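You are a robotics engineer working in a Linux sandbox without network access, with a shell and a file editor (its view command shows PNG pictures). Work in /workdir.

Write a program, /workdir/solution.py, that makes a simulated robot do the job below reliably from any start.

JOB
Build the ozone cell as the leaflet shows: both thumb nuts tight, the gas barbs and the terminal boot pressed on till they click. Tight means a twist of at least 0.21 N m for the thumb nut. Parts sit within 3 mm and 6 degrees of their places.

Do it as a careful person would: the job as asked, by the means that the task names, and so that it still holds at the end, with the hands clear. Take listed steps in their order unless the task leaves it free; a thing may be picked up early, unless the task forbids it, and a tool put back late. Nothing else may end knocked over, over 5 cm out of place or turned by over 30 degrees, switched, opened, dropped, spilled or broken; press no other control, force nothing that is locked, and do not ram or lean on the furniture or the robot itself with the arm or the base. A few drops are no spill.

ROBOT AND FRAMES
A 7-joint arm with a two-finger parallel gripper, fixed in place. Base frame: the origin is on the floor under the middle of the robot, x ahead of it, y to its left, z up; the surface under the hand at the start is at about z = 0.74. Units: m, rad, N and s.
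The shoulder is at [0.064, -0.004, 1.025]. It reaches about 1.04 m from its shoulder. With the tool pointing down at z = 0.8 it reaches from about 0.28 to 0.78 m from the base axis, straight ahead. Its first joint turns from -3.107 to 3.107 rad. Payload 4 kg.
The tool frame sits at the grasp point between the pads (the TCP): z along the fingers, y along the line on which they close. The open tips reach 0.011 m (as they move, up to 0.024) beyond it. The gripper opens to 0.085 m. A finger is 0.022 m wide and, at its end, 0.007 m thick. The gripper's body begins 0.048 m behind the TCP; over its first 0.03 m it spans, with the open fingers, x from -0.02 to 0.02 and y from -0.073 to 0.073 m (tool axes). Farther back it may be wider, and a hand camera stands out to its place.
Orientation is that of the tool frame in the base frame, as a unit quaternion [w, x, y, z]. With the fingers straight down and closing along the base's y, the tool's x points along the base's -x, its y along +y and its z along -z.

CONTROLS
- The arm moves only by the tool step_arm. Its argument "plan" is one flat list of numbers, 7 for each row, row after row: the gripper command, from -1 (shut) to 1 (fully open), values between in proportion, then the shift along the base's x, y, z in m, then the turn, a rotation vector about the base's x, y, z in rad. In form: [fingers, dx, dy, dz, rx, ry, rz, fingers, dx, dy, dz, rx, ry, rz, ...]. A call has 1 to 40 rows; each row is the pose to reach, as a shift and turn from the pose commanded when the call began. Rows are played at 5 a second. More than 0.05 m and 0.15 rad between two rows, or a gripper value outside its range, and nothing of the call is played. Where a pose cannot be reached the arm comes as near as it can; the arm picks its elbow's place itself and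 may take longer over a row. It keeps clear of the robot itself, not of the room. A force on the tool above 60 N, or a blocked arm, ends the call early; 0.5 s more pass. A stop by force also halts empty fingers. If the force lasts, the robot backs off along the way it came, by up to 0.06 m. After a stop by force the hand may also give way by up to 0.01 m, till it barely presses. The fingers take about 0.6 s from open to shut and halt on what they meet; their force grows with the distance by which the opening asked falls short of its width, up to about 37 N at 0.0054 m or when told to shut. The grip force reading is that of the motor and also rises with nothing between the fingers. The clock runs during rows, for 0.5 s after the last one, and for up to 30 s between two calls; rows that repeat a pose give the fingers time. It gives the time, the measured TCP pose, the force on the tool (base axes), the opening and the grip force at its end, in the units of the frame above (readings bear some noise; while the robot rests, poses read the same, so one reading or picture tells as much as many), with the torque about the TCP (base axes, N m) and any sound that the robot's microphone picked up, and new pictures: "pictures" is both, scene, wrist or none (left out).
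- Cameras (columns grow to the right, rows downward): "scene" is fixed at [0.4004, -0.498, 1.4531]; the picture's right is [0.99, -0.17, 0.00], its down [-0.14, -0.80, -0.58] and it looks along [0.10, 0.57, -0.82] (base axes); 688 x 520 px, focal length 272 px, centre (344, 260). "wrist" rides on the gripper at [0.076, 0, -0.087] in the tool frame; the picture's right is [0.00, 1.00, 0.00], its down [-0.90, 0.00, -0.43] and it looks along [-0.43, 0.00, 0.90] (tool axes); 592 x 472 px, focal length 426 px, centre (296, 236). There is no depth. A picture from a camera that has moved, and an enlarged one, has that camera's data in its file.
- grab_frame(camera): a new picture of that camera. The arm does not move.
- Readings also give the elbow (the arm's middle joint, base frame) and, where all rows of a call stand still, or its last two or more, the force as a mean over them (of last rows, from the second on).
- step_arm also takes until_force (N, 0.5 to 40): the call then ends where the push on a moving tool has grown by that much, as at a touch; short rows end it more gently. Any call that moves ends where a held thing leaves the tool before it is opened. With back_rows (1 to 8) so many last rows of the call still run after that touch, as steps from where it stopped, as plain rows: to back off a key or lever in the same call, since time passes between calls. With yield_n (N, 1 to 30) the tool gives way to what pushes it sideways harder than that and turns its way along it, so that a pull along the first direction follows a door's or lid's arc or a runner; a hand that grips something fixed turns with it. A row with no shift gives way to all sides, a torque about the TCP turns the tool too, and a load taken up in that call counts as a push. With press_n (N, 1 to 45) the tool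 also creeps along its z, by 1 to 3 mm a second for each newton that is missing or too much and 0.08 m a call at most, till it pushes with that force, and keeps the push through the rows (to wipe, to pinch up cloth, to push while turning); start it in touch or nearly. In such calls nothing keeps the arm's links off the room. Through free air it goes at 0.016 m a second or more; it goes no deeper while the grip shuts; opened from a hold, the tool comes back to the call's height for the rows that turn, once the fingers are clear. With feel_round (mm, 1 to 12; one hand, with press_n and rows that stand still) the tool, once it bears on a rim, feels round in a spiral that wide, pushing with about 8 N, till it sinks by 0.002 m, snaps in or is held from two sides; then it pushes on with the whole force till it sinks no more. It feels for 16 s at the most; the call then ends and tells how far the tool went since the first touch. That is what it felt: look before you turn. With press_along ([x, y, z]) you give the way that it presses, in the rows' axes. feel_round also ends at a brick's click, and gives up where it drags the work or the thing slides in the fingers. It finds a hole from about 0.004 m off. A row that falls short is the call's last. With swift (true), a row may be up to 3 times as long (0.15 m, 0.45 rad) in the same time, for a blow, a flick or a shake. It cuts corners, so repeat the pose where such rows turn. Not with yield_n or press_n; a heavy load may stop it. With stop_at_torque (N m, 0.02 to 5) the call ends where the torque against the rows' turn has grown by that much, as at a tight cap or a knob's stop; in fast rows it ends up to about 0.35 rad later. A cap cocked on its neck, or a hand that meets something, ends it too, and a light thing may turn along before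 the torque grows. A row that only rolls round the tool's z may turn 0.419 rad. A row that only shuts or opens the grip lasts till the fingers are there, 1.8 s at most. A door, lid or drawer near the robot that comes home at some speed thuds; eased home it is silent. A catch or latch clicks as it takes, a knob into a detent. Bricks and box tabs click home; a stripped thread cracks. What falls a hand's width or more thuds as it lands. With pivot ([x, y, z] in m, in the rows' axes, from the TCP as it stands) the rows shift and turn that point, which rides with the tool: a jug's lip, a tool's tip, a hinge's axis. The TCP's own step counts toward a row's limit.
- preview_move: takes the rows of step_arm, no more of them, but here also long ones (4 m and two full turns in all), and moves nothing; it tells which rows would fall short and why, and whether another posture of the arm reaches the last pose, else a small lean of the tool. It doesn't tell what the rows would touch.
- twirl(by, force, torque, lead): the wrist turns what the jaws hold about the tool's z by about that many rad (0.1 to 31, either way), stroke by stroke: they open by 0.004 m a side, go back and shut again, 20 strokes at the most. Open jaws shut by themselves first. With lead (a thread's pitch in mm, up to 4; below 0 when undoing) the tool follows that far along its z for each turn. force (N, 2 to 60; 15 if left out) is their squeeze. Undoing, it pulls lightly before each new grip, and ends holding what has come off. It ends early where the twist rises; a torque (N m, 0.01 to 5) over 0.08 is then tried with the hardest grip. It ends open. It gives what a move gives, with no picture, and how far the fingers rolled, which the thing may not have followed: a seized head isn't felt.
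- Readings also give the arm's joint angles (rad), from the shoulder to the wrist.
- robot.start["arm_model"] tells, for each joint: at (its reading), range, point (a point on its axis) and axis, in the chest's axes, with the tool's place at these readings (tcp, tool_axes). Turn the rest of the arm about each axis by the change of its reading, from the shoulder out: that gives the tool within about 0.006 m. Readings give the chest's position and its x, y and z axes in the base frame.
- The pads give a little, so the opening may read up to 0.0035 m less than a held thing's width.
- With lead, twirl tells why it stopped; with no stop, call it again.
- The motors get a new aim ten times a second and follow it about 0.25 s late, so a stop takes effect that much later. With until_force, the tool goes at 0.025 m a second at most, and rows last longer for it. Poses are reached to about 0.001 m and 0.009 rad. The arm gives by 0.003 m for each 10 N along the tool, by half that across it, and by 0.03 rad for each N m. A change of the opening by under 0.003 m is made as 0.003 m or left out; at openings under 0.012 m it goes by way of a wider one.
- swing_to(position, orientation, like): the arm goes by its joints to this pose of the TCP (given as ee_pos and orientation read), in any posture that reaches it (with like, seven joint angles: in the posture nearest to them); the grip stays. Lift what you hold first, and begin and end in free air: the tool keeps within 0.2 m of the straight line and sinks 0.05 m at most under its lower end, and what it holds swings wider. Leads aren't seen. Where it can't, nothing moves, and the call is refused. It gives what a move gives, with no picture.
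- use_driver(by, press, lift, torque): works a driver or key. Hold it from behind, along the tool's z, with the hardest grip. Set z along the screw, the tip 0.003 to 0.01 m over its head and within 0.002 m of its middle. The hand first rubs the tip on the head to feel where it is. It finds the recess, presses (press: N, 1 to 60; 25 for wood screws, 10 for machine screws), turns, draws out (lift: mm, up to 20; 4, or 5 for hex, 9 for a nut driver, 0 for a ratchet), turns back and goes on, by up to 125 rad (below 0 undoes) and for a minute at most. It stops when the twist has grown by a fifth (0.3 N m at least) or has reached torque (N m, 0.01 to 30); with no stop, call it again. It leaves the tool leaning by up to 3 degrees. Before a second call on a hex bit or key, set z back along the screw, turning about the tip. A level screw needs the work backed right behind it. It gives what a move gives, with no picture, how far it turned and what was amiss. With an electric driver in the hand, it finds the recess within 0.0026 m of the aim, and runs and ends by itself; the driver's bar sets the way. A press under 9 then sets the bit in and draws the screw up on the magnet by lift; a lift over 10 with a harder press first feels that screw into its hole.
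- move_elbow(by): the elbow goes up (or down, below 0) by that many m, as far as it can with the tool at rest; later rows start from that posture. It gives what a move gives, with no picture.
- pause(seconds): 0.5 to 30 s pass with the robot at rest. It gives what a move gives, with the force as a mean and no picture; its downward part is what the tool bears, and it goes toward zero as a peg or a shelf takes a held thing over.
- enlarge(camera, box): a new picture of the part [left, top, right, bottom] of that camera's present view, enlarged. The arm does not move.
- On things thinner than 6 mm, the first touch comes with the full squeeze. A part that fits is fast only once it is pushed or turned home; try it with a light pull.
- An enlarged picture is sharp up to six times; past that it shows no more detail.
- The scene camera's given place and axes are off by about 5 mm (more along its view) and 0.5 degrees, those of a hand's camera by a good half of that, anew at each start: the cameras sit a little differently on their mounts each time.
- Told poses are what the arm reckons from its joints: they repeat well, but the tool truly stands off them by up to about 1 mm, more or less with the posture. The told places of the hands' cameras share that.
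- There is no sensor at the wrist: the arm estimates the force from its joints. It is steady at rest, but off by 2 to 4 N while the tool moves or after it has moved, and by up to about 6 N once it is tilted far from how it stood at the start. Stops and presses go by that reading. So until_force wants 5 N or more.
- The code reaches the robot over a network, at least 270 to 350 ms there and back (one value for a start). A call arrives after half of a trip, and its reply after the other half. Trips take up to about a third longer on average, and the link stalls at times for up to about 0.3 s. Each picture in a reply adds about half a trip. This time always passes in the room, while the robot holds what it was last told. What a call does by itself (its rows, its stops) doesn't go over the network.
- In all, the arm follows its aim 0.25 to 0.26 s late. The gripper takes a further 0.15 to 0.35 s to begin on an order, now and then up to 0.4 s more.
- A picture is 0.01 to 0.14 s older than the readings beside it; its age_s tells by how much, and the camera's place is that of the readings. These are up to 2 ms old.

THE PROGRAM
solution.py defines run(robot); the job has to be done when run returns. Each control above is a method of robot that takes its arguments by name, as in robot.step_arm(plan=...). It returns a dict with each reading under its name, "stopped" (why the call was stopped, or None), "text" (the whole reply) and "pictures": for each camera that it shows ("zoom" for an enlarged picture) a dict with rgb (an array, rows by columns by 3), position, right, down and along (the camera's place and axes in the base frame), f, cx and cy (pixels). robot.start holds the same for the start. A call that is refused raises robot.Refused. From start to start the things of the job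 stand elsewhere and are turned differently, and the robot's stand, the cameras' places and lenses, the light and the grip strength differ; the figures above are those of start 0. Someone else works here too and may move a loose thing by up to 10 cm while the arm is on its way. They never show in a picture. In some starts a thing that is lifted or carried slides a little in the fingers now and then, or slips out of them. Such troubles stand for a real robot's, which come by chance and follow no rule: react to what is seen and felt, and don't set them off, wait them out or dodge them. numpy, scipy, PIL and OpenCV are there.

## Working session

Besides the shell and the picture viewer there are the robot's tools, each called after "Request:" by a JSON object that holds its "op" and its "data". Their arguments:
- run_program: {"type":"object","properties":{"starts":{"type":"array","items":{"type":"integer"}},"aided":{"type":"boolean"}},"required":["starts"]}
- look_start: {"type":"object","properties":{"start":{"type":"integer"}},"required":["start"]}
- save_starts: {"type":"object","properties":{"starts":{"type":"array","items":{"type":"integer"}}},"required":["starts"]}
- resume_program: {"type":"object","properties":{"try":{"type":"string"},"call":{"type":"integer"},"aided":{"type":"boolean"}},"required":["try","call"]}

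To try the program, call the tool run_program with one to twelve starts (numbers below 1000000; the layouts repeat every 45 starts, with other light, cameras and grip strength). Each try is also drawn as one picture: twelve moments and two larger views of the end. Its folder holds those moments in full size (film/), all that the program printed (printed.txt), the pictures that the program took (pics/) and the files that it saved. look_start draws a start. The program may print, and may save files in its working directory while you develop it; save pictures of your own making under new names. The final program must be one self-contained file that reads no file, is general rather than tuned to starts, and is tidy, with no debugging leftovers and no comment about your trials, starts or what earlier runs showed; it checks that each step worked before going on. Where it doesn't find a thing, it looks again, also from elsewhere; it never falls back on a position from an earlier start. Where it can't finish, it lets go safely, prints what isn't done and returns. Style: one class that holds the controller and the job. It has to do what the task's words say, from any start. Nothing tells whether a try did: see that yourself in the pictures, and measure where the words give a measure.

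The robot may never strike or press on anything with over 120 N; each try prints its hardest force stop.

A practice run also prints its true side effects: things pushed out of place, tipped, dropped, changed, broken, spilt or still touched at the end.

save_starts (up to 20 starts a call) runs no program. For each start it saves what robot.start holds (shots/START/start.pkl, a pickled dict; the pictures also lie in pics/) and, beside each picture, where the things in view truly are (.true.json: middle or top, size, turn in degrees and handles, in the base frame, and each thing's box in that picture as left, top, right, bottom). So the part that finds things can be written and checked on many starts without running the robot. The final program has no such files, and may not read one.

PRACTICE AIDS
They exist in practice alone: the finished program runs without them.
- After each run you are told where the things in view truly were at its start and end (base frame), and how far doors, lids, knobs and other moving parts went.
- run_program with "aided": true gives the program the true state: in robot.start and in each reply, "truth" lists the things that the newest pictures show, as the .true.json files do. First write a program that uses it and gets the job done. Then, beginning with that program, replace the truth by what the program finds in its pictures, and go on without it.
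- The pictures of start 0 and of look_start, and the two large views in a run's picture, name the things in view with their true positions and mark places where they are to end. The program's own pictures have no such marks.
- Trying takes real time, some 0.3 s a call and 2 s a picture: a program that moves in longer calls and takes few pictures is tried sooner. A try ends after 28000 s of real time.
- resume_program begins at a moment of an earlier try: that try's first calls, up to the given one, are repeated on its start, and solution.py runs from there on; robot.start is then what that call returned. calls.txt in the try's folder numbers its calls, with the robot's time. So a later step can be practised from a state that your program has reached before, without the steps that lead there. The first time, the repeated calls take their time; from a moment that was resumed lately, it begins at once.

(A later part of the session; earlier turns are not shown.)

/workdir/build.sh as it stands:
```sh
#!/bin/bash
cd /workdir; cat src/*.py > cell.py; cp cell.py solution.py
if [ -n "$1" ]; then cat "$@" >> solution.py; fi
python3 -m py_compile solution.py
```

```bash
cd /workdir; cat src/50_arm.py src/60_world.py
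```

```text
    # ------------------------------------------------------------------ the arm

    def note(self, reply):
        turn = Rotation.from_quat(np.roll(reply['orientation'], -1)).as_rotvec()
        self.tool = self.drift @ pose(reply['ee_pos'], turn)
        self.width = reply['gripper_width']
        self.clicks += any(sound in str(reply.get('heard')) for sound in ('snap', 'click'))
        self.reply = reply

    def holds(self):
        """Whether there is something between the fingers."""
        return self.width > 0.003 and self.reply['grip_force'] > 1.5

    @staticmethod
    def wrist_offset(tool):
        return tool[:3, 3] - HAND * tool[:3, 2] - SHOULDER

    def joints_for(self, tool, like=np.zeros(7), wary=0.0):
        """The joint angles that reach a pose with the elbow up; the wrist is bent the way nearest to a posture."""
        wrist = self.wrist_offset(tool)
        far = np.linalg.norm(wrist)
        shoulder = np.arccos(np.clip((UPPER_ARM ** 2 + far ** 2 - FOREARM ** 2) / (2 * UPPER_ARM * far), -1, 1))
        elbow = np.arccos(np.clip((far ** 2 - UPPER_ARM ** 2 - FOREARM ** 2) / (2 * UPPER_ARM * FOREARM), -1, 1))
        bearing, slope = np.arctan2(wrist[1], wrist[0]), np.arccos(wrist[2] / far) - shoulder
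        hand = (spin(bearing) @ pitch(slope + elbow)).T @ tool
        twist, bend = np.arctan2(hand[1, 2], hand[0, 2]), np.arccos(np.clip(hand[2, 2], -1, 1))
        roll = np.arctan2(hand[2, 1], hand[2, 0])
        postures = [np.array([bearing, slope, 0, elbow, wrapped(flip - twist), sign * bend, wrapped(roll + flip)])
                    for sign, flip in ((1, 0), (-1, np.pi))]
        return min(postures, key=lambda joints: np.abs(joints - like)[4:] @ (1.2, 0.5, 1)
                   + wary * max(0.0, np.abs(joints[[4, 6]]).max() - 2.7))

    @staticmethod
    def tool_at(joints):
        shoulder = pose(SHOULDER) @ spin(joints[0]) @ pitch(joints[1]) @ spin(-joints[2])
        wrist = lifted(pitch(joints[3]), UPPER_ARM) @ lifted(spin(-joints[4]), FOREARM) @ pitch(joints[5])
        return shoulder @ wrist @ lifted(spin(np.pi - joints[6]), HAND)

    def slack(self, tool, like=np.zeros(7)):
        """How far the arm is from its limits and from a stretched elbow or wrist at a pose, in rad."""
        joints = self.joints_for(tool, like)
        return min(np.min(JOINT_LIMITS - np.abs(joints)), joints[3] - 0.2, abs(joints[5]) - 0.1)

    @staticmethod
    def rows(start, end, stride):
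        """Poses on the straight way between two poses, the end included."""
        shift, turn = end[:3, 3] - start[:3, 3], turn_between(start, end)
        count = max(1, int(np.ceil(max(np.linalg.norm(shift) / stride, np.linalg.norm(turn) / 0.14))))
        return [pose(start[:3, 3] + share * shift, share * turn) @ pose(-start[:3, 3]) @ start
                for share in np.arange(1, count + 1) / count]

    def move(self, *goals, grip=None, stride=0.04, **options):
        """Goes straight from goal to goal; returns why the arm stopped short, or None."""
        self.grip = self.grip if grip is None else min(grip, OPEN)
        rows = [row for start, end in zip((self.aim, *goals), goals) for row in self.rows(start, end, stride)]
        while rows:
            plan = []
            while rows and len(plan) < 7 * 40 and np.linalg.norm(turn_between(self.aim, rows[0])) < 2.8:
                row = rows.pop(0)
                plan += [2 * self.grip / OPEN - 1, *(row[:3, 3] - self.aim[:3, 3]), *turn_between(self.aim, row)]
            self.note(self.robot.step_arm(plan=[float(value) for value in plan], **options))
            if self.reply['stopped']:
                self.aim = self.tool
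                return self.reply['stopped']
            self.aim = row
        return None

    def obstacles(self, without=None):
        """Points on all known things."""
        known = [(one.kind, one.pose) for one in self.things if one is not without]
        known += [(one.kind, self.cell @ one.place) for one in self.built]
        return np.vstack([np.zeros((0, 3))] + [carry(where, SKINS[kind]) for kind, where in known])

    def room(self, model, where, points):
        """How near a model comes to some points, up to 0.02 m."""
        local = (points - where[:3, 3]) @ where[:3, :3]
        near = np.all((local > model.corners.min(0) - 0.02) & (local < model.corners.max(0) + 0.02), axis=1)
        return float(self.distance(model, np.eye(4), local[near]).min(initial=0.02))

    def clearances(self, tool, opening, points, load=None):
        """The room round the fingers with their load, round the rest of the hand, and above the clutter."""
        front = [(fingers(opening), tool)] + ([(SHAPES[load.kind], tool @ load.pose)] if load else [])
        tips = np.vstack([carry(where, model.corners) for model, where in front])
        outside = np.vstack([tips, carry(tool, BODY_SKIN)])
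        heights, under = self.clutter[cells(outside)], points[points[:, 2] > tips[:, 2].min() - 0.001]
        return np.array([min(self.room(*one, under) for one in front),
                         min(self.room(model, tool, points) for model in (BODY, CAMERA)),
                         (outside[:, 2] - TABLE - heights)[heights > 0].min(initial=0.02)])

    def passage(self, tool, points):
        """The clearances of the hand on its way, and its height above all that may stand on the mat unnoticed."""
        opening = self.held.width + PLAY if self.held else self.grip
        ends = [carry(tool, fingers(opening).corners), carry(tool, BODY_SKIN)]
        ends += [carry(tool @ self.held.pose, SHAPES[self.held.kind].corners)] if self.held else []
        return np.r_[self.clearances(tool, opening, points, self.held), np.vstack(ends)[:, 2].min() - TABLE - 0.075]

    def raised(self, tool, level, radius):
        """A pose brought up to a level, and drawn in toward the shoulder to a radius and to within reach."""
        far, bearing = polar(tool[:3, 3])
        tool = pose(around(min(far, radius), bearing, max(level, tool[2, 3])) - tool[:3, 3]) @ tool
        wrist = self.wrist_offset(tool)
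        excess = max(0.0, 1 - np.sqrt(0.715 ** 2 - min(wrist[2], 0.65) ** 2) / np.hypot(*wrist[:2]))
        return pose((*(-excess * wrist[:2]), 0)) @ tool

    def route(self, goal):
        """The lowest clear way to a pose: the poses on the way out, the postures of a swing, the poses on the way in."""
        points, now = self.obstacles(), np.array(self.reply['joint angles'])
        then, top = self.joints_for(goal, now, wary=50), max(self.aim[2, 3], goal[2, 3])
        enough = np.min([np.full(4, 0.017), self.passage(self.aim, points), self.passage(goal, points)], axis=0) - 0.002
        detours = [(top + rise, 0.66) for rise in np.arange(-1, 6) * 0.03]
        detours += [(level, radius) for radius in (0.56, 0.46) for level in (1.0, 1.08, 1.16, 1.24)]
        ways = []
        for detour in (None, *detours):
            out, back = ([tool] + [self.raised(tool, detour[0], radius) for radius in (1.0, detour[1])] if detour
                         else [tool] for tool in (self.aim, goal))
            start, end = self.joints_for(out[-1], now), self.joints_for(back[-1], then)
            postures = np.linspace(start, end, 3 + int(np.max(np.abs(end - start) / JOINT_STRIDES)))
            straight = [(row, like) for legs, like in ((out, now), (back, then))
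                        for leg in zip(legs, legs[1:]) for row in self.rows(*leg, 0.03)]
            rooms = [self.passage(tool, points) - enough
                     for tool in (*(row for row, _ in straight), *map(self.tool_at, postures))]
            cramped = min((self.slack(*one) for one in straight), default=0.0)
            ways.append((min(np.min(rooms), 0.05 * (cramped + 0.1)), out[1:], postures, back[::-1]))
            if ways[-1][0] >= 0:
                break
        return max(ways, key=first)[1:]

    def travel(self, goal, grip=None):
        """Goes to a pose in free air; gives up on the way only when its load has slipped out."""
        if grip is not None and grip != self.grip:
            self.move(self.aim, grip=grip)
        for _ in range(3):
            out, postures, (end, *back) = self.route(goal)
            stop = self.move(*out) or self.swing(postures, end) or self.move(*back)
            if not stop or self.held and not self.holds():
                return
        raise RuntimeError(f'the arm cannot go its way ({stop})')

    def swing(self, postures, goal):
        """Goes through postures by the joints, in as many swings as it takes to keep to them."""
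        tools = [self.tool_at(joints) for joints in postures]
        places = np.array([tool[:3, 3] for tool in tools])
        astray = np.linalg.norm(places - np.linspace(places[0], places[-1], len(places)), axis=1).max()
        if np.abs(postures[-1] - self.reply['joint angles']).max() < 0.15:
            return self.move(goal)
        if len(postures) < 5 or astray < 0.15 and places[:, 2].min() > places[[0, -1], 2].min() - 0.03:
            try:
                orientation = np.roll(Rotation.from_matrix(goal[:3, :3]).as_quat(), 1)
                self.note(self.robot.swing_to(position=(goal - self.drift)[:3, 3].tolist(),
                                              orientation=orientation.tolist(), like=postures[-1].tolist()))
                self.aim = self.tool if self.reply['stopped'] else goal
                return self.reply['stopped']
            except self.robot.Refused:
                if len(postures) < 5:
                    return self.move(*tools[1:-1], goal)
        half = len(postures) // 2
        return self.swing(postures[:half + 1], tools[half]) or self.swing(postures[half:], goal)

    # ------------------------------------------------------------------ keeping track of the things

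    def assembly(self, cell=None):
        """The models of the base and the parts on it, with their poses."""
        return [(SHAPES[one.kind], (self.cell if cell is None else cell) @ one.place) for one in self.built]

    def known(self, kind):
        return [one for one in self.things if one.kind == kind]

    def forget(self, *gone):
        self.things = [one for one in self.things if not any(one is other for other in gone)]

    def observe(self, view):
        """Forgets the things that a view shows to be gone and adds those it shows; returns the latter."""
        found = self.spot(view, self.assembly() + self.load())
        for old in list(self.things):
            inside = self.silhouette(view, SHAPES[old.kind], old.pose) > 0
            pixel = self.project(view, old.stand[:3, 3])
            if np.all((pixel > 10) & (pixel < np.array(view.rgb.shape[1::-1]) - 10)) and view.mat[inside].mean() > 0.7:
                self.forget(old)
        for new in found:
            rivals = [old for old in self.things if self.overlap(new, old)]
            if all(new.score - 0.5 * new.range > old.score - 0.5 * old.range - 0.15 * (new.kind == old.kind)
                   for old in rivals):
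                self.forget(*rivals)
                self.things.append(new)
        return found

    def load(self):
        return [(SHAPES[self.held.kind], self.tool @ self.held.pose)] if self.held else []

    def look_down(self, radius, bearing, height):
        """A view straight down from a place of the camera."""
        tool = hand_pose((0, 0, 0), bearing, 0.44)
        self.travel(pose(around(radius, bearing, height) - (tool @ self.on_hand)[:3, 3]) @ tool,
                    None if self.held else OPEN)
        return self.look()

    def survey(self):
        """Finds the cell's base, calibrates the camera on it, and finds everything else."""
        views = []
        for radius, bearings in ((0.57, np.linspace(1, -1, 7)), (0.42, np.linspace(-1, 1, 7))):
            views += [self.look_down(radius, bearing, 1.35) for bearing in bearings]
            bases = [one for view in views for one in self.spot(view, kinds=('base',)) if one.score > 1.4]
            if bases:
                break
        else:
            raise RuntimeError('the base of the cell is not to be seen')
        self.cell = max(bases, key=lambda one: one.score).pose
        close = self.calibrate()
        self.built = [SimpleNamespace(kind='base', place=np.eye(4))]
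        for view in views + close:
            self.observe(view)
        self.map_clutter(views)

    def calibrate(self):
        """Fits the base and the camera's mount to views from four sides; returns the views."""
        views = []
        for height in (0.98, 1.01):
            bearing = polar(self.cell[:3, 3])[1]
            for heading in np.array([-2.36, -0.79, 0.79, 2.36]) * (-1 if views else 1):
                self.travel(hand_pose((*self.cell[:2, 3], height), bearing + heading, 0), OPEN)
                views.append(self.look())
            self.mount = np.eye(4)
            self.cell = pose((0, 0, TABLE - self.cell[2, 3])) @ self.cell
            for reach in (14, 8, 4, 2.5):
                self.cell, support = self.fit(views, SHAPES['base'], self.cell, (0.004, 0.004, 0.0003, 0.001, 0.001, 0.03),
                                              reach=reach, calibrate=True)
            if support > 0.6:
                self.on_hand[:3, 3] = np.mean([(np.linalg.inv(view.tool) @ view.told)[:3, 3] for view in views], axis=0)
                return views
        raise RuntimeError('the base of the cell does not look as it should')

    def map_clutter(self, views):
        """Takes the far places where no view shows the mat or a known thing for rising obstacles."""
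        ground = np.moveaxis(around(*np.meshgrid(RADII, BEARINGS, indexing='ij'), TABLE), 0, -1)
        free = np.zeros(self.clutter.shape, bool)
        for view in views:
            mask = view.mat.astype(np.uint8)
            for model, where in self.assembly() + [(SHAPES[one.kind], one.pose) for one in self.things]:
                mask |= cv2.dilate(self.silhouette(view, model, where), np.ones((9, 9)))
            mask = cv2.morphologyEx(mask, cv2.MORPH_OPEN, np.ones((5, 5)))
            free |= cv2.remap(mask, self.project(view, ground).astype(np.float32), None, cv2.INTER_NEAREST) > 0
        self.bare = cv2.erode(cv2.morphologyEx(np.uint8(free), cv2.MORPH_CLOSE, np.ones((3, 3))), np.ones((9, 11))) > 0
        taken = cv2.morphologyEx(np.uint8(~free & (RADII[:, None] > 0.64)), cv2.MORPH_OPEN, np.ones((4, 3)))
        heights = np.zeros(taken.shape, np.float32)
        for row in range(1, len(RADII)):
            heights[row] = taken[row] * np.clip(heights[row - 1] + 1.6 * (RADII[1] - RADII[0]), 0.05, 0.3)
        self.clutter = cv2.dilate(heights, np.ones((1, 5)))

    @staticmethod
    def lookouts(near):
        """Three places of the camera from which to look at what lies near a pose."""
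        radius, bearing = polar(near[:3, 3])
        return [(np.clip(radius + out, 0.38, 0.68), bearing + aside, 1.2)
                for out, aside in ((0, 0), (-0.08, 0.2), (0.06, -0.2))]

    def search(self, kind, near=None):
        """Looks for one more part of a kind near a pose and the cell and, where none is known, all over the mat."""
        count = len(self.known(kind))
        places = [place for some in zip(*(self.lookouts(one) for one in (near, self.cell) if one is not None))
                  for place in some]
        for radius, height, views in () if count else ((0.57, 1.35, 7), (0.64, 1.18, 9), (0.42, 1.18, 7)):
            places += [(radius, bearing, height) for bearing in np.linspace(1.05, -1.05, views) * (-1) ** (views == 9)]
        for place in places:
            view = self.look_down(*place)
            self.observe(view)
            if len(self.known(kind)) <= count:
                self.things += self.scan(view, kind)
            if len(self.known(kind)) > count:
                return
        if not self.known(kind):
            raise RuntimeError(f'no {kind} is to be seen')

    def find_cell(self):
        """Finds the cell's base again, in case it has been moved."""
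        radius, bearing = polar(self.cell[:3, 3])
        for out, aside in ((-0.06, 0), (0, 0), (-0.06, 0.2), (-0.06, -0.2), (0.04, 0.15), (0.04, -0.15)):
            view = self.look_down(np.clip(radius + out, 0.4, 0.64), bearing + aside, 1.3)
            self.segment(view, self.load())
            guesses = [one.pose for contour in self.blobs(view) for one in self.guesses(view, contour, ('base',), 0.45)]
            fits = []
            for where in [self.cell, *guesses]:
                for spread in (0.008, 0.001):
                    screens = self.assembly(where)[1:] + self.load()
                    where, support = self.seek(view, SHAPES['base'], where, np.array([1, 1, 0, 0, 0, 10]) * spread,
                                               screens=screens)
                fits.append((support, where))
            support, where = max(fits, key=first)
            if support > 0.55:
                self.cell = where
                self.observe(view)
                return
        raise RuntimeError('the base of the cell is not to be seen')
```

```bash
cd /workdir; cat src/70_plan.py src/80_job.py
```

```text
    # ------------------------------------------------------------------ choosing how to hold a part

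    def grasps(self, thing, lean, for_cell):
        """The tool's poses for taking a thing at a lean, each with the thing's width between the pads.

        For the cell, a part is held by its upper end and must be fit to be stood up with the camera above it."""
        handling, fold = PARTS[thing.kind], RESTS[thing.kind, thing.rest][1]
        hand = hand_pose((0, 0, 0), 0, lean)
        for turn in np.linspace(0, 2 * np.pi, max(fold, 4), endpoint=False):
            stand = thing.stand @ spin(turn)
            lie = np.linalg.inv(stand) @ thing.pose
            length, width, _ = np.ptp(carry(lie, SHAPES[thing.kind].corners), axis=0)
            crosswise = abs(lie[1, 2]) > 0.5 or abs(width - handling.width) > 0.008
            if width + PLAY > OPEN or for_cell and crosswise:
                continue
            width = handling.width if for_cell or fold == ROUND else width
            low, high, bearing = fingertip(hand, width)
            height = (handling.cover if thing.rest == 'upright' else 0.0016) - low[2]
            if not for_cell or thing.rest == 'upright':
                shifts = np.array([0] if for_cell or fold == ROUND else [0, 1, -1]) * max(0.007, length / 4) - bearing[0]
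            elif hand[:3, 2] @ lie[:3, 2] < 0.01 and hand[:3, 0] @ lie[:3, 2] > 0:
                shifts = [lie[0, 3] + handling.cover - min(low[0], high[0])]
            else:
                shifts = []
            yield from ((stand @ pose((shift, 0, height)) @ hand, width) for shift in shifts)

    def effort(self, tool, hover, width, points):
        """How awkward it is to work at a pose that is reached from a hover; infinite where it can't be done."""
        way = [lifted(tool, height) for height in np.arange(0, hover[2, 3] - tool[2, 3], 0.025)] + [hover]
        like, slack, rooms = self.joints_for(hover), np.inf, np.full(3, 0.02)
        body, tips = (carry(tool, some)[:, 2].min() - TABLE for some in (BODY_SKIN, fingers(width).corners))
        for on_way in way:
            slack = min(slack, self.slack(on_way, like))
            if slack < 0.05 or body < 0.012 or tips < 0.001:
                return np.inf
        for on_way in way:
            rooms = np.minimum(rooms, self.clearances(on_way, width + PLAY, points) - (0, 0.005, 0))
            if min(rooms[:2]) < 0.0005:
                return np.inf
        return max(0.0, 0.08 / slack - 0.3) + np.sum((0.008 / rooms[:2] - 0.7).clip(0)) + max(0.0, -150 * rooms[2])

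    def easiest(self, options, width, points):
        """Of some options (cost, tool, hover, result): the least cost with the effort added, and its result."""
        best = (np.inf, None)
        for cost, tool, hover, result in sorted(options, key=first):
            if cost < best[0]:
                best = min(best, (cost + self.effort(tool, hover, width, points), result), key=first)
        return best

    @staticmethod
    def hover_over(tool, step):
        """The pose from which a step's part and its seat can be seen, before the tool sets it there."""
        back = unit(np.cross(tool[:3, 1], (0, 0, 1))) * (0.03 if step.kind != 'fan' else 0)
        return pose(back + (0, 0, step.clear + 0.02 - step.height)) @ tool

    def release_pose(self, tool, step):
        """Where a part is let go: a seal once it is on the rod, a ring as low as it can be brought, else at its place."""
        if step.kind == 'seal':
            return lifted(tool, step.bite - 0.02 - step.height)
        if step.kind in RINGS:
            rod = carry(self.cell, [(0, 0, z) for z in np.arange(0.02, 0.1521, 0.004)])
            for height in np.arange(0, 0.1, 0.004):
                if min(self.room(model, lifted(tool, height), rod) for model in (BODY, CAMERA)) > 0.013:
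                    return lifted(tool, height)
        return tool

    def placing(self, held, step, points):
        """The least effort for setting a held part into the cell, and the goal for it."""
        fold, options = RESTS.get((held.kind, 'upright'), (None, ROUND))[1], []
        for turn in np.linspace(0, 2 * np.pi, fold, endpoint=False):
            goal = self.cell @ step.place @ spin(turn)
            tool = goal @ np.linalg.inv(held.pose)
            options.append((0.25 * abs(self.joints_for(tool)[6]), self.release_pose(tool, step),
                            self.hover_over(tool, step), goal))
        return self.easiest(options, held.width, points)

    def tamping(self, step, goal, rise):
        """The tool's pose with the fingertips on a part that is home, and how far above that pose it has to stop."""
        opening, points = PARTS[step.kind].tamp, self.obstacles()
        top = goal[:3, 3] + (0, 0, SHAPES[step.kind].corners[:, 2].max())
        hands = [goal @ hand_pose((0, 0, 0), heading, lean) for lean in LEANS if lean >= 0
                 for heading in np.linspace(0, 2 * np.pi, 4 if step.kind in ('head', 'fan') else 36, endpoint=False)]
        tools = [pose(top - fingertip(hand, opening)[2]) @ hand for hand in hands]
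        costs = [2 * np.arccos(-tool[2, 2].clip(-1, 1)) + 0.3 * np.linalg.norm(turn_between(self.aim, tool)) for tool in tools]
        for short in np.arange(0, max(rise, MM), 0.015):
            effort, tool = self.easiest([(cost, lifted(tool, short), self.hover_over(tool, step), tool)
                                         for cost, tool in zip(costs, tools)], opening, points)
            if effort < np.inf:
                return tool, short
        raise RuntimeError(f'there is no room to press the {step.kind} home')

    def parkings(self, held, rest, points):
        """The options for putting a held part down where it is easy to take, the cheapest first."""
        options = []
        for radius in (0.48, 0.42, 0.54, 0.6, 0.36):
            for bearing in np.arange(-0.9, 0.91, 0.1):
                spot = around(radius, bearing, TABLE)
                space = np.linalg.norm(points[::7, :2] - spot[:2], axis=1).min() - SHAPES[held.kind].radius
                cost = 30 * max(0.0, 0.07 - space) + np.linalg.norm(spot - held.origin) + 3 * abs(radius - 0.48)
                for turn in np.arange(-3, 5) * np.pi / 4 if space > 0.02 and self.bare[cells(spot)] else ():
                    parked = self.thing(held.kind, rest, pose(spot, (0, 0, bearing + np.pi + turn)))
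                    tool = parked.pose @ np.linalg.inv(held.pose)
                    options.append((cost + 0.5 * abs(turn) * (rest == 'lying') + 0.1 * abs(self.joints_for(tool)[6]),
                                    tool, lifted(tool, HOVER), parked))
        return sorted(options, key=first)[:120]

    def hold(self, thing, tool, width):
        """A thing as the fingers hold it once they have shut on it at a pose."""
        where = np.linalg.inv(tool) @ thing.pose
        where[1, 3] -= carry(where, SHAPES[thing.kind].middle)[1]
        return SimpleNamespace(kind=thing.kind, pose=where, width=width, rest=thing.rest, origin=thing.stand[:3, 3])

    def plan(self, thing, step, may_park=True):
        """The best way to take a thing: for its place in the cell, else to stand it up or to lay it down elsewhere.

        The plan's rest is how the thing is put down, None for the cell. Where room is short, the fingers come
        down a little to one side."""
        points, best = self.obstacles(thing), SimpleNamespace(effort=np.inf)
        uses = [(None, True, 0)] + [(thing.rest, for_cell, 6) for for_cell in (False, True)] * may_park
        uses += [('upright', True, 3.5)] * (may_park and thing.rest == 'lying' and thing.kind in ('tube', 'fan'))
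        for aside, (rest, for_cell, detour), lean in product((0, 0.003, -0.003), uses, LEANS):
            cost = detour + 3 * abs(lean) + 1000 * abs(aside)
            grasps = self.grasps(thing, lean, for_cell) if cost < best.effort else ()
            grasps = [(tool @ pose((0, aside, 0)), width) for tool, width in grasps]
            options = [(cost + 0.15 * np.linalg.norm(turn_between(self.aim, tool)) + 0.1 * abs(self.joints_for(tool)[6])
                        + 20 * gap(tool, thing.stand) * bool(rest)
                        + self.effort(tool, lifted(tool, HOVER), width, points), tool, width) for tool, width in grasps]
            for effort, tool, width in sorted(options, key=first)[:2]:
                if effort < best.effort:
                    held = self.hold(thing, tool, width)
                    more, goal = (self.easiest(self.parkings(held, rest, points), width, points) if rest
                                  else self.placing(held, step, points))
                    if effort + more < best.effort:
                        best = SimpleNamespace(effort=effort + more, tool=tool, width=width, goal=goal, rest=rest)
        return best

    # ------------------------------------------------------------------ taking a part

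    def fetch(self, step):
        """Takes a part so that it can be set into the cell; returns the goal for it."""
        for attempt in range(16):
            if not self.known(step.kind):
                self.search(step.kind)
            things = sorted(self.known(step.kind), key=lambda one: 0.5 * one.range - one.score)
            for thing in things:
                plan = self.plan(thing, step)
                if plan.effort < np.inf:
                    break
            else:
                self.observe(self.look_down(*self.lookouts(things[attempt % len(things)].stand)[attempt % 3]))
                continue
            self.travel(lifted(plan.tool, HOVER), plan.width + PLAY)
            seen = self.confirm(thing)
            if seen is None and len(self.known(step.kind)) < len(things):
                self.search(step.kind, thing.stand)
            plan = seen and self.plan(seen, step)
            if seen and plan.effort < np.inf and self.take(seen, plan.tool, plan.width):
                if plan.rest is None:
                    return plan.goal
                self.park(plan.rest, step)
        raise RuntimeError(f'the {step.kind} could not be taken')

    def confirm(self, thing):
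        """Looks whether a thing is still about where it was, and at its neighbours; returns it as it is seen now."""
        self.forget(thing)
        view = self.look()
        found = self.observe(view)
        seen = [one for one in found if one.kind == thing.kind and gap(one.stand, thing.stand) < 0.025]
        thing = seen[0] if seen else self.make_out(view, thing)
        if thing is None:
            return None
        self.forget(*(one for one in self.things if self.overlap(one, thing)))
        for other in self.things:
            if other.range > 0.4 and self.distance(SHAPES[other.kind], other.pose, thing.stand[None, :3, 3])[0] < 0.06:
                fitted = self.settle(view, other)
                if fitted.score - other.score > 0.6:
                    other.pose, other.stand = fitted.pose, fitted.stand
        self.things.append(thing)
        return thing

    def take(self, thing, tool, width):
        """Comes down on a thing, grips it and lifts it; returns whether it came along."""
        if np.linalg.norm(turn_between(self.aim, tool)) > 0.2 or abs(self.grip - width - PLAY) > 0.002:
            self.travel(lifted(tool, HOVER), width + PLAY)
        top = carry(thing.pose, SHAPES[thing.kind].corners)[:, 2].max(initial=TABLE + 0.025)
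        above = lifted(tool, top + 0.005 - fingertip(tool, self.grip)[0][2])
        if not (self.move(lifted(tool, 0.07), above, stride=0.025) or self.move(tool, until_force=8)):
            if self.move(tool, grip=width - 0.004 if thing.kind == 'seal' else 0) or self.width > width + 0.002:
                self.move(tool, tool)
            if self.holds() and abs(self.width - width) < 0.006:
                self.forget(thing)
                self.held = self.hold(thing, self.tool, width)
                self.move(lifted(tool, 0.02), lifted(tool, HOVER), stride=0.025)
                if self.holds():
                    return True
                self.things.append(thing)
            self.let_go(width)
        self.move(lifted(tool, HOVER))
        return False

    def let_go(self, width):
        self.held = None
        self.move(self.aim, grip=max(width + PLAY, self.width + 0.006))

    def park(self, rest, step=None):
        """Puts the held part down on the mat, if possible so that it can then be taken for a step."""
        held, points = self.held, self.obstacles()
        options, choices = self.parkings(held, rest, points), []
        while len(choices) < 20 and not any(effort < 6 for effort, _ in choices):
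            _, parked = self.easiest(options, held.width, points)
            if parked is None:
                break
            options = [option for option in options if option[-1] is not parked]
            choices.append((self.plan(parked, step, may_park=False).effort if step else 0, parked))
        if not choices:
            raise RuntimeError(f'there is no room to put the {held.kind} down')
        parked = min(choices, key=first)[1]
        tool = parked.pose @ np.linalg.inv(held.pose)
        self.travel(lifted(tool, HOVER))
        if not self.holds():
            return self.recover()
        self.move(lifted(tool, 0.012), stride=0.025) or self.move(tool, until_force=6)
        self.things.append(parked)
        self.let_go(held.width)
        self.move(lifted(tool, HOVER))

    def recover(self):
        """Looks for the part that has slipped out of the fingers."""
        held = self.held
        self.let_go(held.width)
        self.search(held.kind, self.tool)
```

```bash
cd /workdir; cat src/85_set.py; cat dev/h0.py dev/t1.py
```

```text
    # ------------------------------------------------------------------ setting a part into the cell

    def seat(self, step):
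        """The pose at which a step's part belongs, going by the part that guides it."""
        if step.guide == 'base':
            return self.cell @ step.place
        guide = next(one for one in self.built if one.kind == step.guide)
        mouth = np.array([*step.place[:2, 3], step.bite - TABLE])
        astray = carry(guide.place @ np.linalg.inv(guide.meant), mouth) - mouth
        return self.cell @ pose((*astray[:2], 0)) @ step.place

    def see_held(self, view):
        """Corrects the held part's pose in the hand; returns whether the view leaves no doubt about it."""
        model, axes = SHAPES[self.held.kind], self.tool[:3, :3]
        squashed = self.tool @ np.diag([1, min(1.0, self.width / 0.034) if self.held.kind == 'seal' else 1, 1, 1])
        expected = squashed @ self.held.pose
        where, support = self.fit([view], model, expected, (0.0003, 0.0004, 0.0002, 0.003, 0.004, 0.004), axes, reach=5)
        slid, better = self.seek(view, model, expected, (0.003, 0.0004, 0.003, 0.01, 0.12, 0.01), axes)
        where = np.linalg.inv(squashed) @ (slid if better > support + 0.15 else where)
        if max(support, better) > 0.35:
            self.held.pose = pose(where[:3, 3], turn_between(np.eye(4), where))
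        return max(support, better) > 0.35

    def see_base(self, view):
        """Corrects the pose of the base; returns whether it is about where it was."""
        screens, spread = self.assembly()[1:] + self.load(), np.array([0.0006, 0.0006, 0.0004, 0.001, 0.001, 0.003])
        fits = [self.fit([view], SHAPES['base'], self.cell, spread, screens=screens, reach=3)]
        if fits[0][1] < 0.7:
            fits.append(self.seek(view, SHAPES['base'], self.cell, 2.5 * spread, screens=screens))
        where, support = fits[-1] if fits[-1][1] > fits[0][1] + 0.05 else fits[0]
        if support > 0.45:
            self.cell = where
        return support > 0.45

    def see_guide(self, view, step):
        """Corrects the place of the part that guides a step's part."""
        for guide in self.built[1:]:
            if guide.kind == step.guide:
                others = [(SHAPES[one.kind], self.cell @ one.place) for one in self.built if one is not guide]
                where, _ = self.fit([view], SHAPES[guide.kind], self.cell @ guide.place,
                                    (0.0005, 0.0005, 0.0002, 0.004, 0.004, 0.003), screens=others + self.load(), reach=3)
                guide.place = np.linalg.inv(self.cell) @ where

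    def aligned(self, step):
        """The held part's goal, turned as little as may be from how it hangs now."""
        seat = self.seat(step)
        turn = seat[:3, :3].T @ (self.tool @ self.held.pose)[:3, :3]
        angle = np.arctan2(turn[1, 0] - turn[0, 1], turn[0, 0] + turn[1, 1])
        return seat @ spin(np.round(angle / np.pi) * np.pi if step.kind in ('head', 'fan') else angle)

    def foot(self):
        return (self.tool @ self.held.pose)[2, 3]

    def insert(self, step, goal):
        """Carries the held part to the cell and enters it; returns its goal, or None once the hand is empty again."""
        for attempt in range(5):
            hover = self.hover_over(goal @ np.linalg.inv(self.held.pose), step)
            self.travel(hover)
            if not self.holds():
                break
            view = self.look()
            if not self.see_held(view):
                break
            if not self.see_base(view):
                self.find_cell()
            elif np.linalg.norm(turn_between(self.tool @ self.held.pose, self.aligned(step))) < 0.1:
                self.see_guide(view, step)
                goal = self.enter(step, self.aligned(step), NUDGES if attempt else NUDGES[:4])
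                if goal is not None:
                    return goal
                self.move(lifted(self.aim, hover[2, 3] - self.aim[2, 3]))
            effort, goal = self.placing(self.held, step, self.obstacles())
            if effort == np.inf:
                break
        self.park(self.held.rest, step) if self.holds() else self.recover()
        return None

    def enter(self, step, goal, nudges):
        """Brings the held part down until it has entered its seat or has slipped out over it.

        Returns the goal that let it in, or None."""
        tool, tight = goal @ np.linalg.inv(self.held.pose), step.kind == 'seal'
        to_bite = step.bite - goal[2, 3]
        self.move(lifted(tool, self.aim[2, 3] - tool[2, 3]), lifted(tool, step.clear + 0.006 - goal[2, 3]), stride=0.02)
        if tight and self.holds() and not self.move(lifted(tool, to_bite + 0.003), until_force=5):
            self.move(self.aim, grip=0)
        for x, y in nudges:
            tried = pose((x, y, 0)) @ tool
            if x or y:
                self.move(lifted(tried, self.tool[2, 3] + 0.003 - tool[2, 3]))
            if self.holds():
                self.move(lifted(tried, to_bite - (0.02 if tight else 0.008)), until_force=18 if tight else 5)
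            if not self.holds() or self.foot() < step.bite - (0.002 if tight else 0.004):
                return pose((x, y, 0)) @ goal
        return None

    def push(self, tool, force):
        """Pushes down to a little beyond a pose, till something clicks or bears a force; then eases off."""
        clicks = self.clicks
        self.move(tool, until_force=float(np.clip(force - self.reply['ft_force'][2], 5, 30)))
        for _ in range(40):
            if self.clicks > clicks or self.reply['ft_force'][2] > force - 2 or self.tool[2, 3] < tool[2, 3] - 0.004:
                break
            self.move(lifted(self.aim, -0.004))
        self.move(lifted(self.aim, self.tool[2, 3] - self.aim[2, 3]))

    def bring_home(self, step, tool):
        """Takes a part that has entered its seat as far as the grip is good for, and lets go of it."""
        if self.holds() and step.kind in (*RINGS, 'nut'):
            self.move(self.release_pose(tool, step), until_force=PARTS[step.kind].push)
        elif self.holds() and step.kind != 'seal':
            self.push(tool, PARTS[step.kind].push)
        self.let_go(PARTS[step.kind].width)

    def rise(self, step, place, tool):
        """Backs off and looks how far above its place in the cell a part sits; None where it isn't to be seen there."""
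        hover = self.hover_over(tool, step)
        self.move(lifted(self.aim, hover[2, 3] - self.aim[2, 3]), grip=PARTS[step.kind].width + PLAY)
        for spot in (hover, pose((hover - tool)[:3, 3] * (1, 1, 0) + (0, 0, 0.04)) @ hover):
            self.travel(spot)
            view = self.look()
            self.see_base(view)
            goal, screens = self.cell @ place, self.assembly()
            fits = [self.fit([view], SHAPES[step.kind], lifted(goal, height), (0.0008, 0.0008, 0.002, 0.01, 0.01, 0.004),
                             screens=screens, reach=3) for height in np.arange(0, step.clear - step.height, 0.004)]
            where, support = max(fits, key=second)
            if support > 0.4:
                return where[2, 3] - goal[2, 3]
        return None

    def tamp(self, step, tool, start, end, force):
        """Presses a part down with the fingertips on its top, between two heights above a pose.

        Returns the height at which it bears the force, or None where nothing stops the fingers."""
        opening, hover = PARTS[step.kind].tamp, self.hover_over(tool, step)
        self.travel(hover, opening + PLAY)
        self.move(lifted(tool, hover[2, 3] - tool[2, 3]))
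        if self.move(lifted(tool, max(start, end) + 0.008), until_force=8):
            self.move(lifted(self.aim, 0.004))
        self.move(self.aim, grip=opening)
        self.push(lifted(tool, end), force)
        height = self.tool[2, 3] - tool[2, 3]
        self.move(lifted(self.aim, 0.004))
        self.move(self.aim, grip=opening + PLAY)
        self.move(lifted(self.aim, hover[2, 3] - self.aim[2, 3]))
        return height if height > end - 0.003 else None

    def tighten(self, goal):
        """Screws a nut that sits on its stud down till the twist is as wanted; returns False where the nut is gone."""
        width = PARTS['nut'].width
        place = (*goal[:2, 3], NUT_GRIP_HEIGHT + tip_reach(width))
        self.travel(lifted(hand_pose(place, polar(place)[1], 0), 0.04), width + PLAY)
        for _ in range(8):
            grip = hand_pose(place, np.arctan2(*self.tool[1::-1, 0]), 0)
            self.move(lifted(grip, max(0.0, self.aim[2, 3] - grip[2, 3])), grip=width + PLAY)
            if self.move(grip, until_force=8):
                break
            self.note(self.robot.twirl(by=31.0, lead=THREAD_PITCH, torque=NUT_TORQUE))
            self.aim, stop = self.tool, self.reply['stopped'] or ''
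            if 'torque' in stop or 'nothing' in stop:
                self.move(self.aim, grip=width + PLAY)
                self.move(lifted(self.aim, 0.04))
                return 'torque' in stop
        self.move(lifted(self.aim, 0.04), grip=width + PLAY)
        raise RuntimeError('the nut does not get tight')

    def secure(self, step, goal):
        """Brings a part that has entered its seat home and checks it, by sight or else by touch.

        Returns the part's place in the cell, or None where it isn't there."""
        handling, clicks = PARTS[step.kind], self.clicks
        tool, place = goal @ np.linalg.inv(self.held.pose), np.linalg.inv(self.cell) @ goal
        self.bring_home(step, tool)
        if step.kind == 'nut' and (self.rise(step, place, tool) is None or not self.tighten(self.cell @ place)):
            return None
        pressed = self.clicks > clicks if step.kind in CLICKING else step.kind != 'seal'
        for attempt in range(4):
            rise = self.rise(step, place, tool)
            if pressed and rise is not None and rise < handling.leeway:
                return place
            start = step.clear - step.height if rise is None else rise
            tool, end = self.tamping(step, self.cell @ place, start)
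            height = self.tamp(step, tool, start, end, min(handling.push + 6 * attempt, 54))
            if height is None and rise is None:
                return None
            # Where the hand has no room to take the first seal all the way down, the tube does that.
            if height is not None and height < 0.0028 or end and step is STEPS[0]:
                return place
            pressed = True
        raise RuntimeError(f'the {step.kind} does not go home')

    def install(self, step):
        """Sets a step's part into the cell, and fetches it again whenever it is lost on the way."""
        for _ in range(8):
            goal = self.insert(step, self.fetch(step))
            if goal is None:
                continue
            place = self.secure(step, goal)
            if place is not None:
                self.built.append(SimpleNamespace(kind=step.kind, place=place, meant=place))
                return
            self.find_cell()
            self.search(step.kind)
        raise RuntimeError(f'the {step.kind} does not go into its place')

    # ------------------------------------------------------------------ the job

    def withdraw(self):
        """Leaves the hand empty, open and clear of the work."""
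        if self.held and self.holds():
            self.move(lifted(self.aim, max(0.0, TABLE + 0.175 - self.foot())))
            self.park(self.held.rest)
        self.held = None
        self.look_down(0.45, polar(self.tool[:3, 3])[1], 1.3)

    def work(self):
        try:
            self.survey()
            for step in STEPS:
                self.install(step)
            print('The cell is built: both nuts are tight, and the boot, the barbs and the fan are home.')
        except (RuntimeError, self.robot.Refused) as trouble:
            left = ', '.join(step.kind for step in STEPS[max(0, len(self.built) - 1):])
            print(f'The cell is not finished, as {trouble}. Not done: {left}.')
        try:
            self.withdraw()
        except (RuntimeError, self.robot.Refused) as trouble:
            print(f'The hand could not withdraw, as {trouble}.')


def run(robot):
    OzoneCell(robot).work()


# ---- dev harness
import pickle, time, os
np.set_printoptions(precision=2, suppress=True, linewidth=170)
LOG=open('log.txt','w')
import builtins
def log(*a): builtins.print(*a,file=LOG,flush=True)
def six(T): return np.r_[T[:3,3]*1000,np.degrees(Rotation.from_matrix(T[:3,:3]).as_rotvec())]
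def brief(x):
    if isinstance(x,np.ndarray) and x.shape==(4,4): return 'T'+str((x[:3,3]*1000).round(1))
    if isinstance(x,SimpleNamespace):
        if hasattr(x,'effort'): return f'plan({x.effort:.2f}'+(f' rest={x.rest} lean={np.degrees(np.arccos(-x.tool[2,2])):.0f})' if hasattr(x,'tool') else ')')
        if hasattr(x,'stand'): return f'{x.kind}/{x.rest[0]}{(x.stand[:2,3]*1000).round(0)}s{x.score:.2f}'
        if hasattr(x,'kind'): return x.kind
        return 'model' if hasattr(x,'cones') else 'view'
    if isinstance(x,list) and x and isinstance(x[0],tuple): return f'[{len(x)}]'
    if isinstance(x,(list,tuple)): return '('+' '.join(brief(i) for i in x)+')'
    if isinstance(x,(float,np.floating)): return f'{x:.3g}'
    return str(x)
class Spy:
    def __init__(s,r): s.r=r; s.start=r.start; s.Refused=r.Refused; s.n=0; s.quiet=False; s.states={}; s.last={}
    def __getattr__(s,name):
        def f(**k):
            s.n+=1
            try: r=getattr(s.r,name)(**k)
            except s.Refused as e: log(f'   #{s.n} {name} REFUSED',e,np.round(k.get('like',0),2)); raise
            if r.get('truth'): s.last=r
            if name in('grab_frame','enlarge'): log(f'   #{s.n} {name}'); return r
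            if s.quiet: return r
            extra={a:b for a,b in r.items() if not a.startswith('stop') and a not in('truth','text','pictures','stopped','clock','ee_pos','orientation','ft_force','moment','gripper_width','grip_force','joint angles','elbow','chest position','chest axes','arm_model',"joints allow a turn about the tool's z of",'mean force')}
            log(f'   #{s.n} {name}',f"{len(k['plan'])//7}r" if 'plan' in k else '',{a:b for a,b in k.items() if a not in('plan','position','orientation','like')} or '','t',r.get('clock'),(np.array(r['ee_pos'])*1000),'F',np.round(r.get('mean force',r['ft_force'])),'w',r['gripper_width'],r['grip_force'],(r['stopped'] or '').replace('the force on the tool changed by as much as was asked; the commanded pose now lies on','FORCE;'+' '*99)[:110].strip(),extra or '',(np.array(r['joint angles']),np.round(k['like'],2)) if 'like' in k and abs(np.array(r['joint angles'])-k['like']).max()>0.2 else '')
            return r
        return f
def trace(name,show_args=True):
    g=getattr(OzoneCell,name)
    def f(self,*a,**k):
        t=time.process_time(); r=g(self,*a,**k); log(name,brief(a) if show_args else '','->',brief(r),f'{time.process_time()-t:.1f}s'); return r
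    setattr(OzoneCell,name,f)
for n in ('plan','confirm','take','park','search','see_held','see_base','enter','insert','push','rise','tighten','install','find_cell','tamp','tamping','scan','secure','recover'): trace(n)
trace('observe',False)
_fit=OzoneCell.fit
def fit(self,views,model,where,*a,**k):
    T,s=_fit(self,views,model,where,*a,**k)
    import sys
    who=sys._getframe(1).f_code.co_name
    if who in ('see_held','see_base','see_guide','calibrate'):
        log('      fit',[n for n in SHAPES if SHAPES[n] is model],'d',np.r_[(carry(T,model.middle)-carry(where,model.middle))*1000,np.degrees(turn_between(where,T))],round(s,2))
    return T,s
OzoneCell.fit=fit
STATE=('drift','on_hand','mount','aim','grip','things','built','cell','held','clutter','bare','clicks')
def save(c,tag):
    pickle.dump({k:getattr(c,k) for k in STATE},open(f'state_{tag}.pkl','wb')); log('== saved',tag,'at call',c.robot.n)
def restore(robot,path):
    c=OzoneCell.__new__(OzoneCell); c.robot=Spy(robot); c.__dict__.update(pickle.load(open(path,'rb')))
    c.note(robot.start if 'ee_pos' in robot.start else robot.pause(seconds=0.5)); return c

_seek=OzoneCell.seek
def seek(self,view,model,where,*a,**k):
    T,s=_seek(self,view,model,where,*a,**k); log('      seek',[n for n in SHAPES if SHAPES[n] is model],'d',np.r_[self.tool[:3,:3].T@(carry(T,model.middle)-carry(where,model.middle))*1000,np.degrees(self.tool[:3,:3].T@turn_between(where,T))],round(s,2)); return T,s
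OzoneCell.seek=seek
_look=OzoneCell.look
def look(self):
    v=_look(self); self.robot.states[self.robot.n]={k:pickle.dumps(getattr(self,k)) for k in STATE+('tool','width') if k not in ('clutter','bare')}; return v
OzoneCell.look=look
_install=OzoneCell.install
def install(self,step):
    k=[i for i,s in enumerate(STEPS) if s is step][0]; log('==== step',k,step.kind); save(self,f'step{k}'); return _install(self,step)
OzoneCell.install=install
def print(*a): log('PRINT',*a); builtins.print(*a)
def guarded(c,f):
    import traceback
    try: f()
    except Exception as e: log(traceback.format_exc()); print('FAILED',repr(e))
    pickle.dump(c.robot.states,open('looks.pkl','wb'))

def run(robot):
    c=OzoneCell(Spy(robot)); guarded(c,c.work)
```

```bash
cd /workdir; ./build.sh dev/h0.py dev/t1.py; cat /tmp/ht/t.py; cd /tmp/ht && OMP_NUM_THREADS=1 timeout 500 python3 t.py 2>&1 | tail -8 | cut -c1-250; tail -5 log.txt | cut -c1-200
```

```text
import sys,pickle,runpy,numpy as np
G=runpy.run_path('/workdir/solution.py')
start=pickle.load(open('/workdir/shots/0/start.pkl','rb'))
class R:
    class Refused(Exception): pass
    start=start; n=0
    def swing_to(s,position,orientation,like):
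        s.n+=1
        if s.n>4: raise RuntimeError('enough')
        return dict(start,ee_pos=position,orientation=orientation,stopped=None,**{'joint angles':like})
    def step_arm(s,**k): return dict(start,stopped=None)
    def grab_frame(s,**k): return start
G['run'](R())
The cell is not finished, as enough. Not done: seal, tube, disc, spacer, disc, spacer, disc, spacer, disc, spacer, disc, seal, head, nut, nut, boot, barb, barb, fan.
The hand could not withdraw, as enough.
   #6 grab_frame
   #7 swing_to   t 0.0 [ 599.23    0.1  1238.8 ] F [0. 0. 0.] w 0.0852 0.0   
   #8 grab_frame
PRINT The cell is not finished, as enough. Not done: seal, tube, disc, spacer, disc, spacer, disc, spacer, disc, spacer, disc, seal, head, nut, nut, boot, barb, barb, fan.
PRINT The hand could not withdraw, as enough.
```

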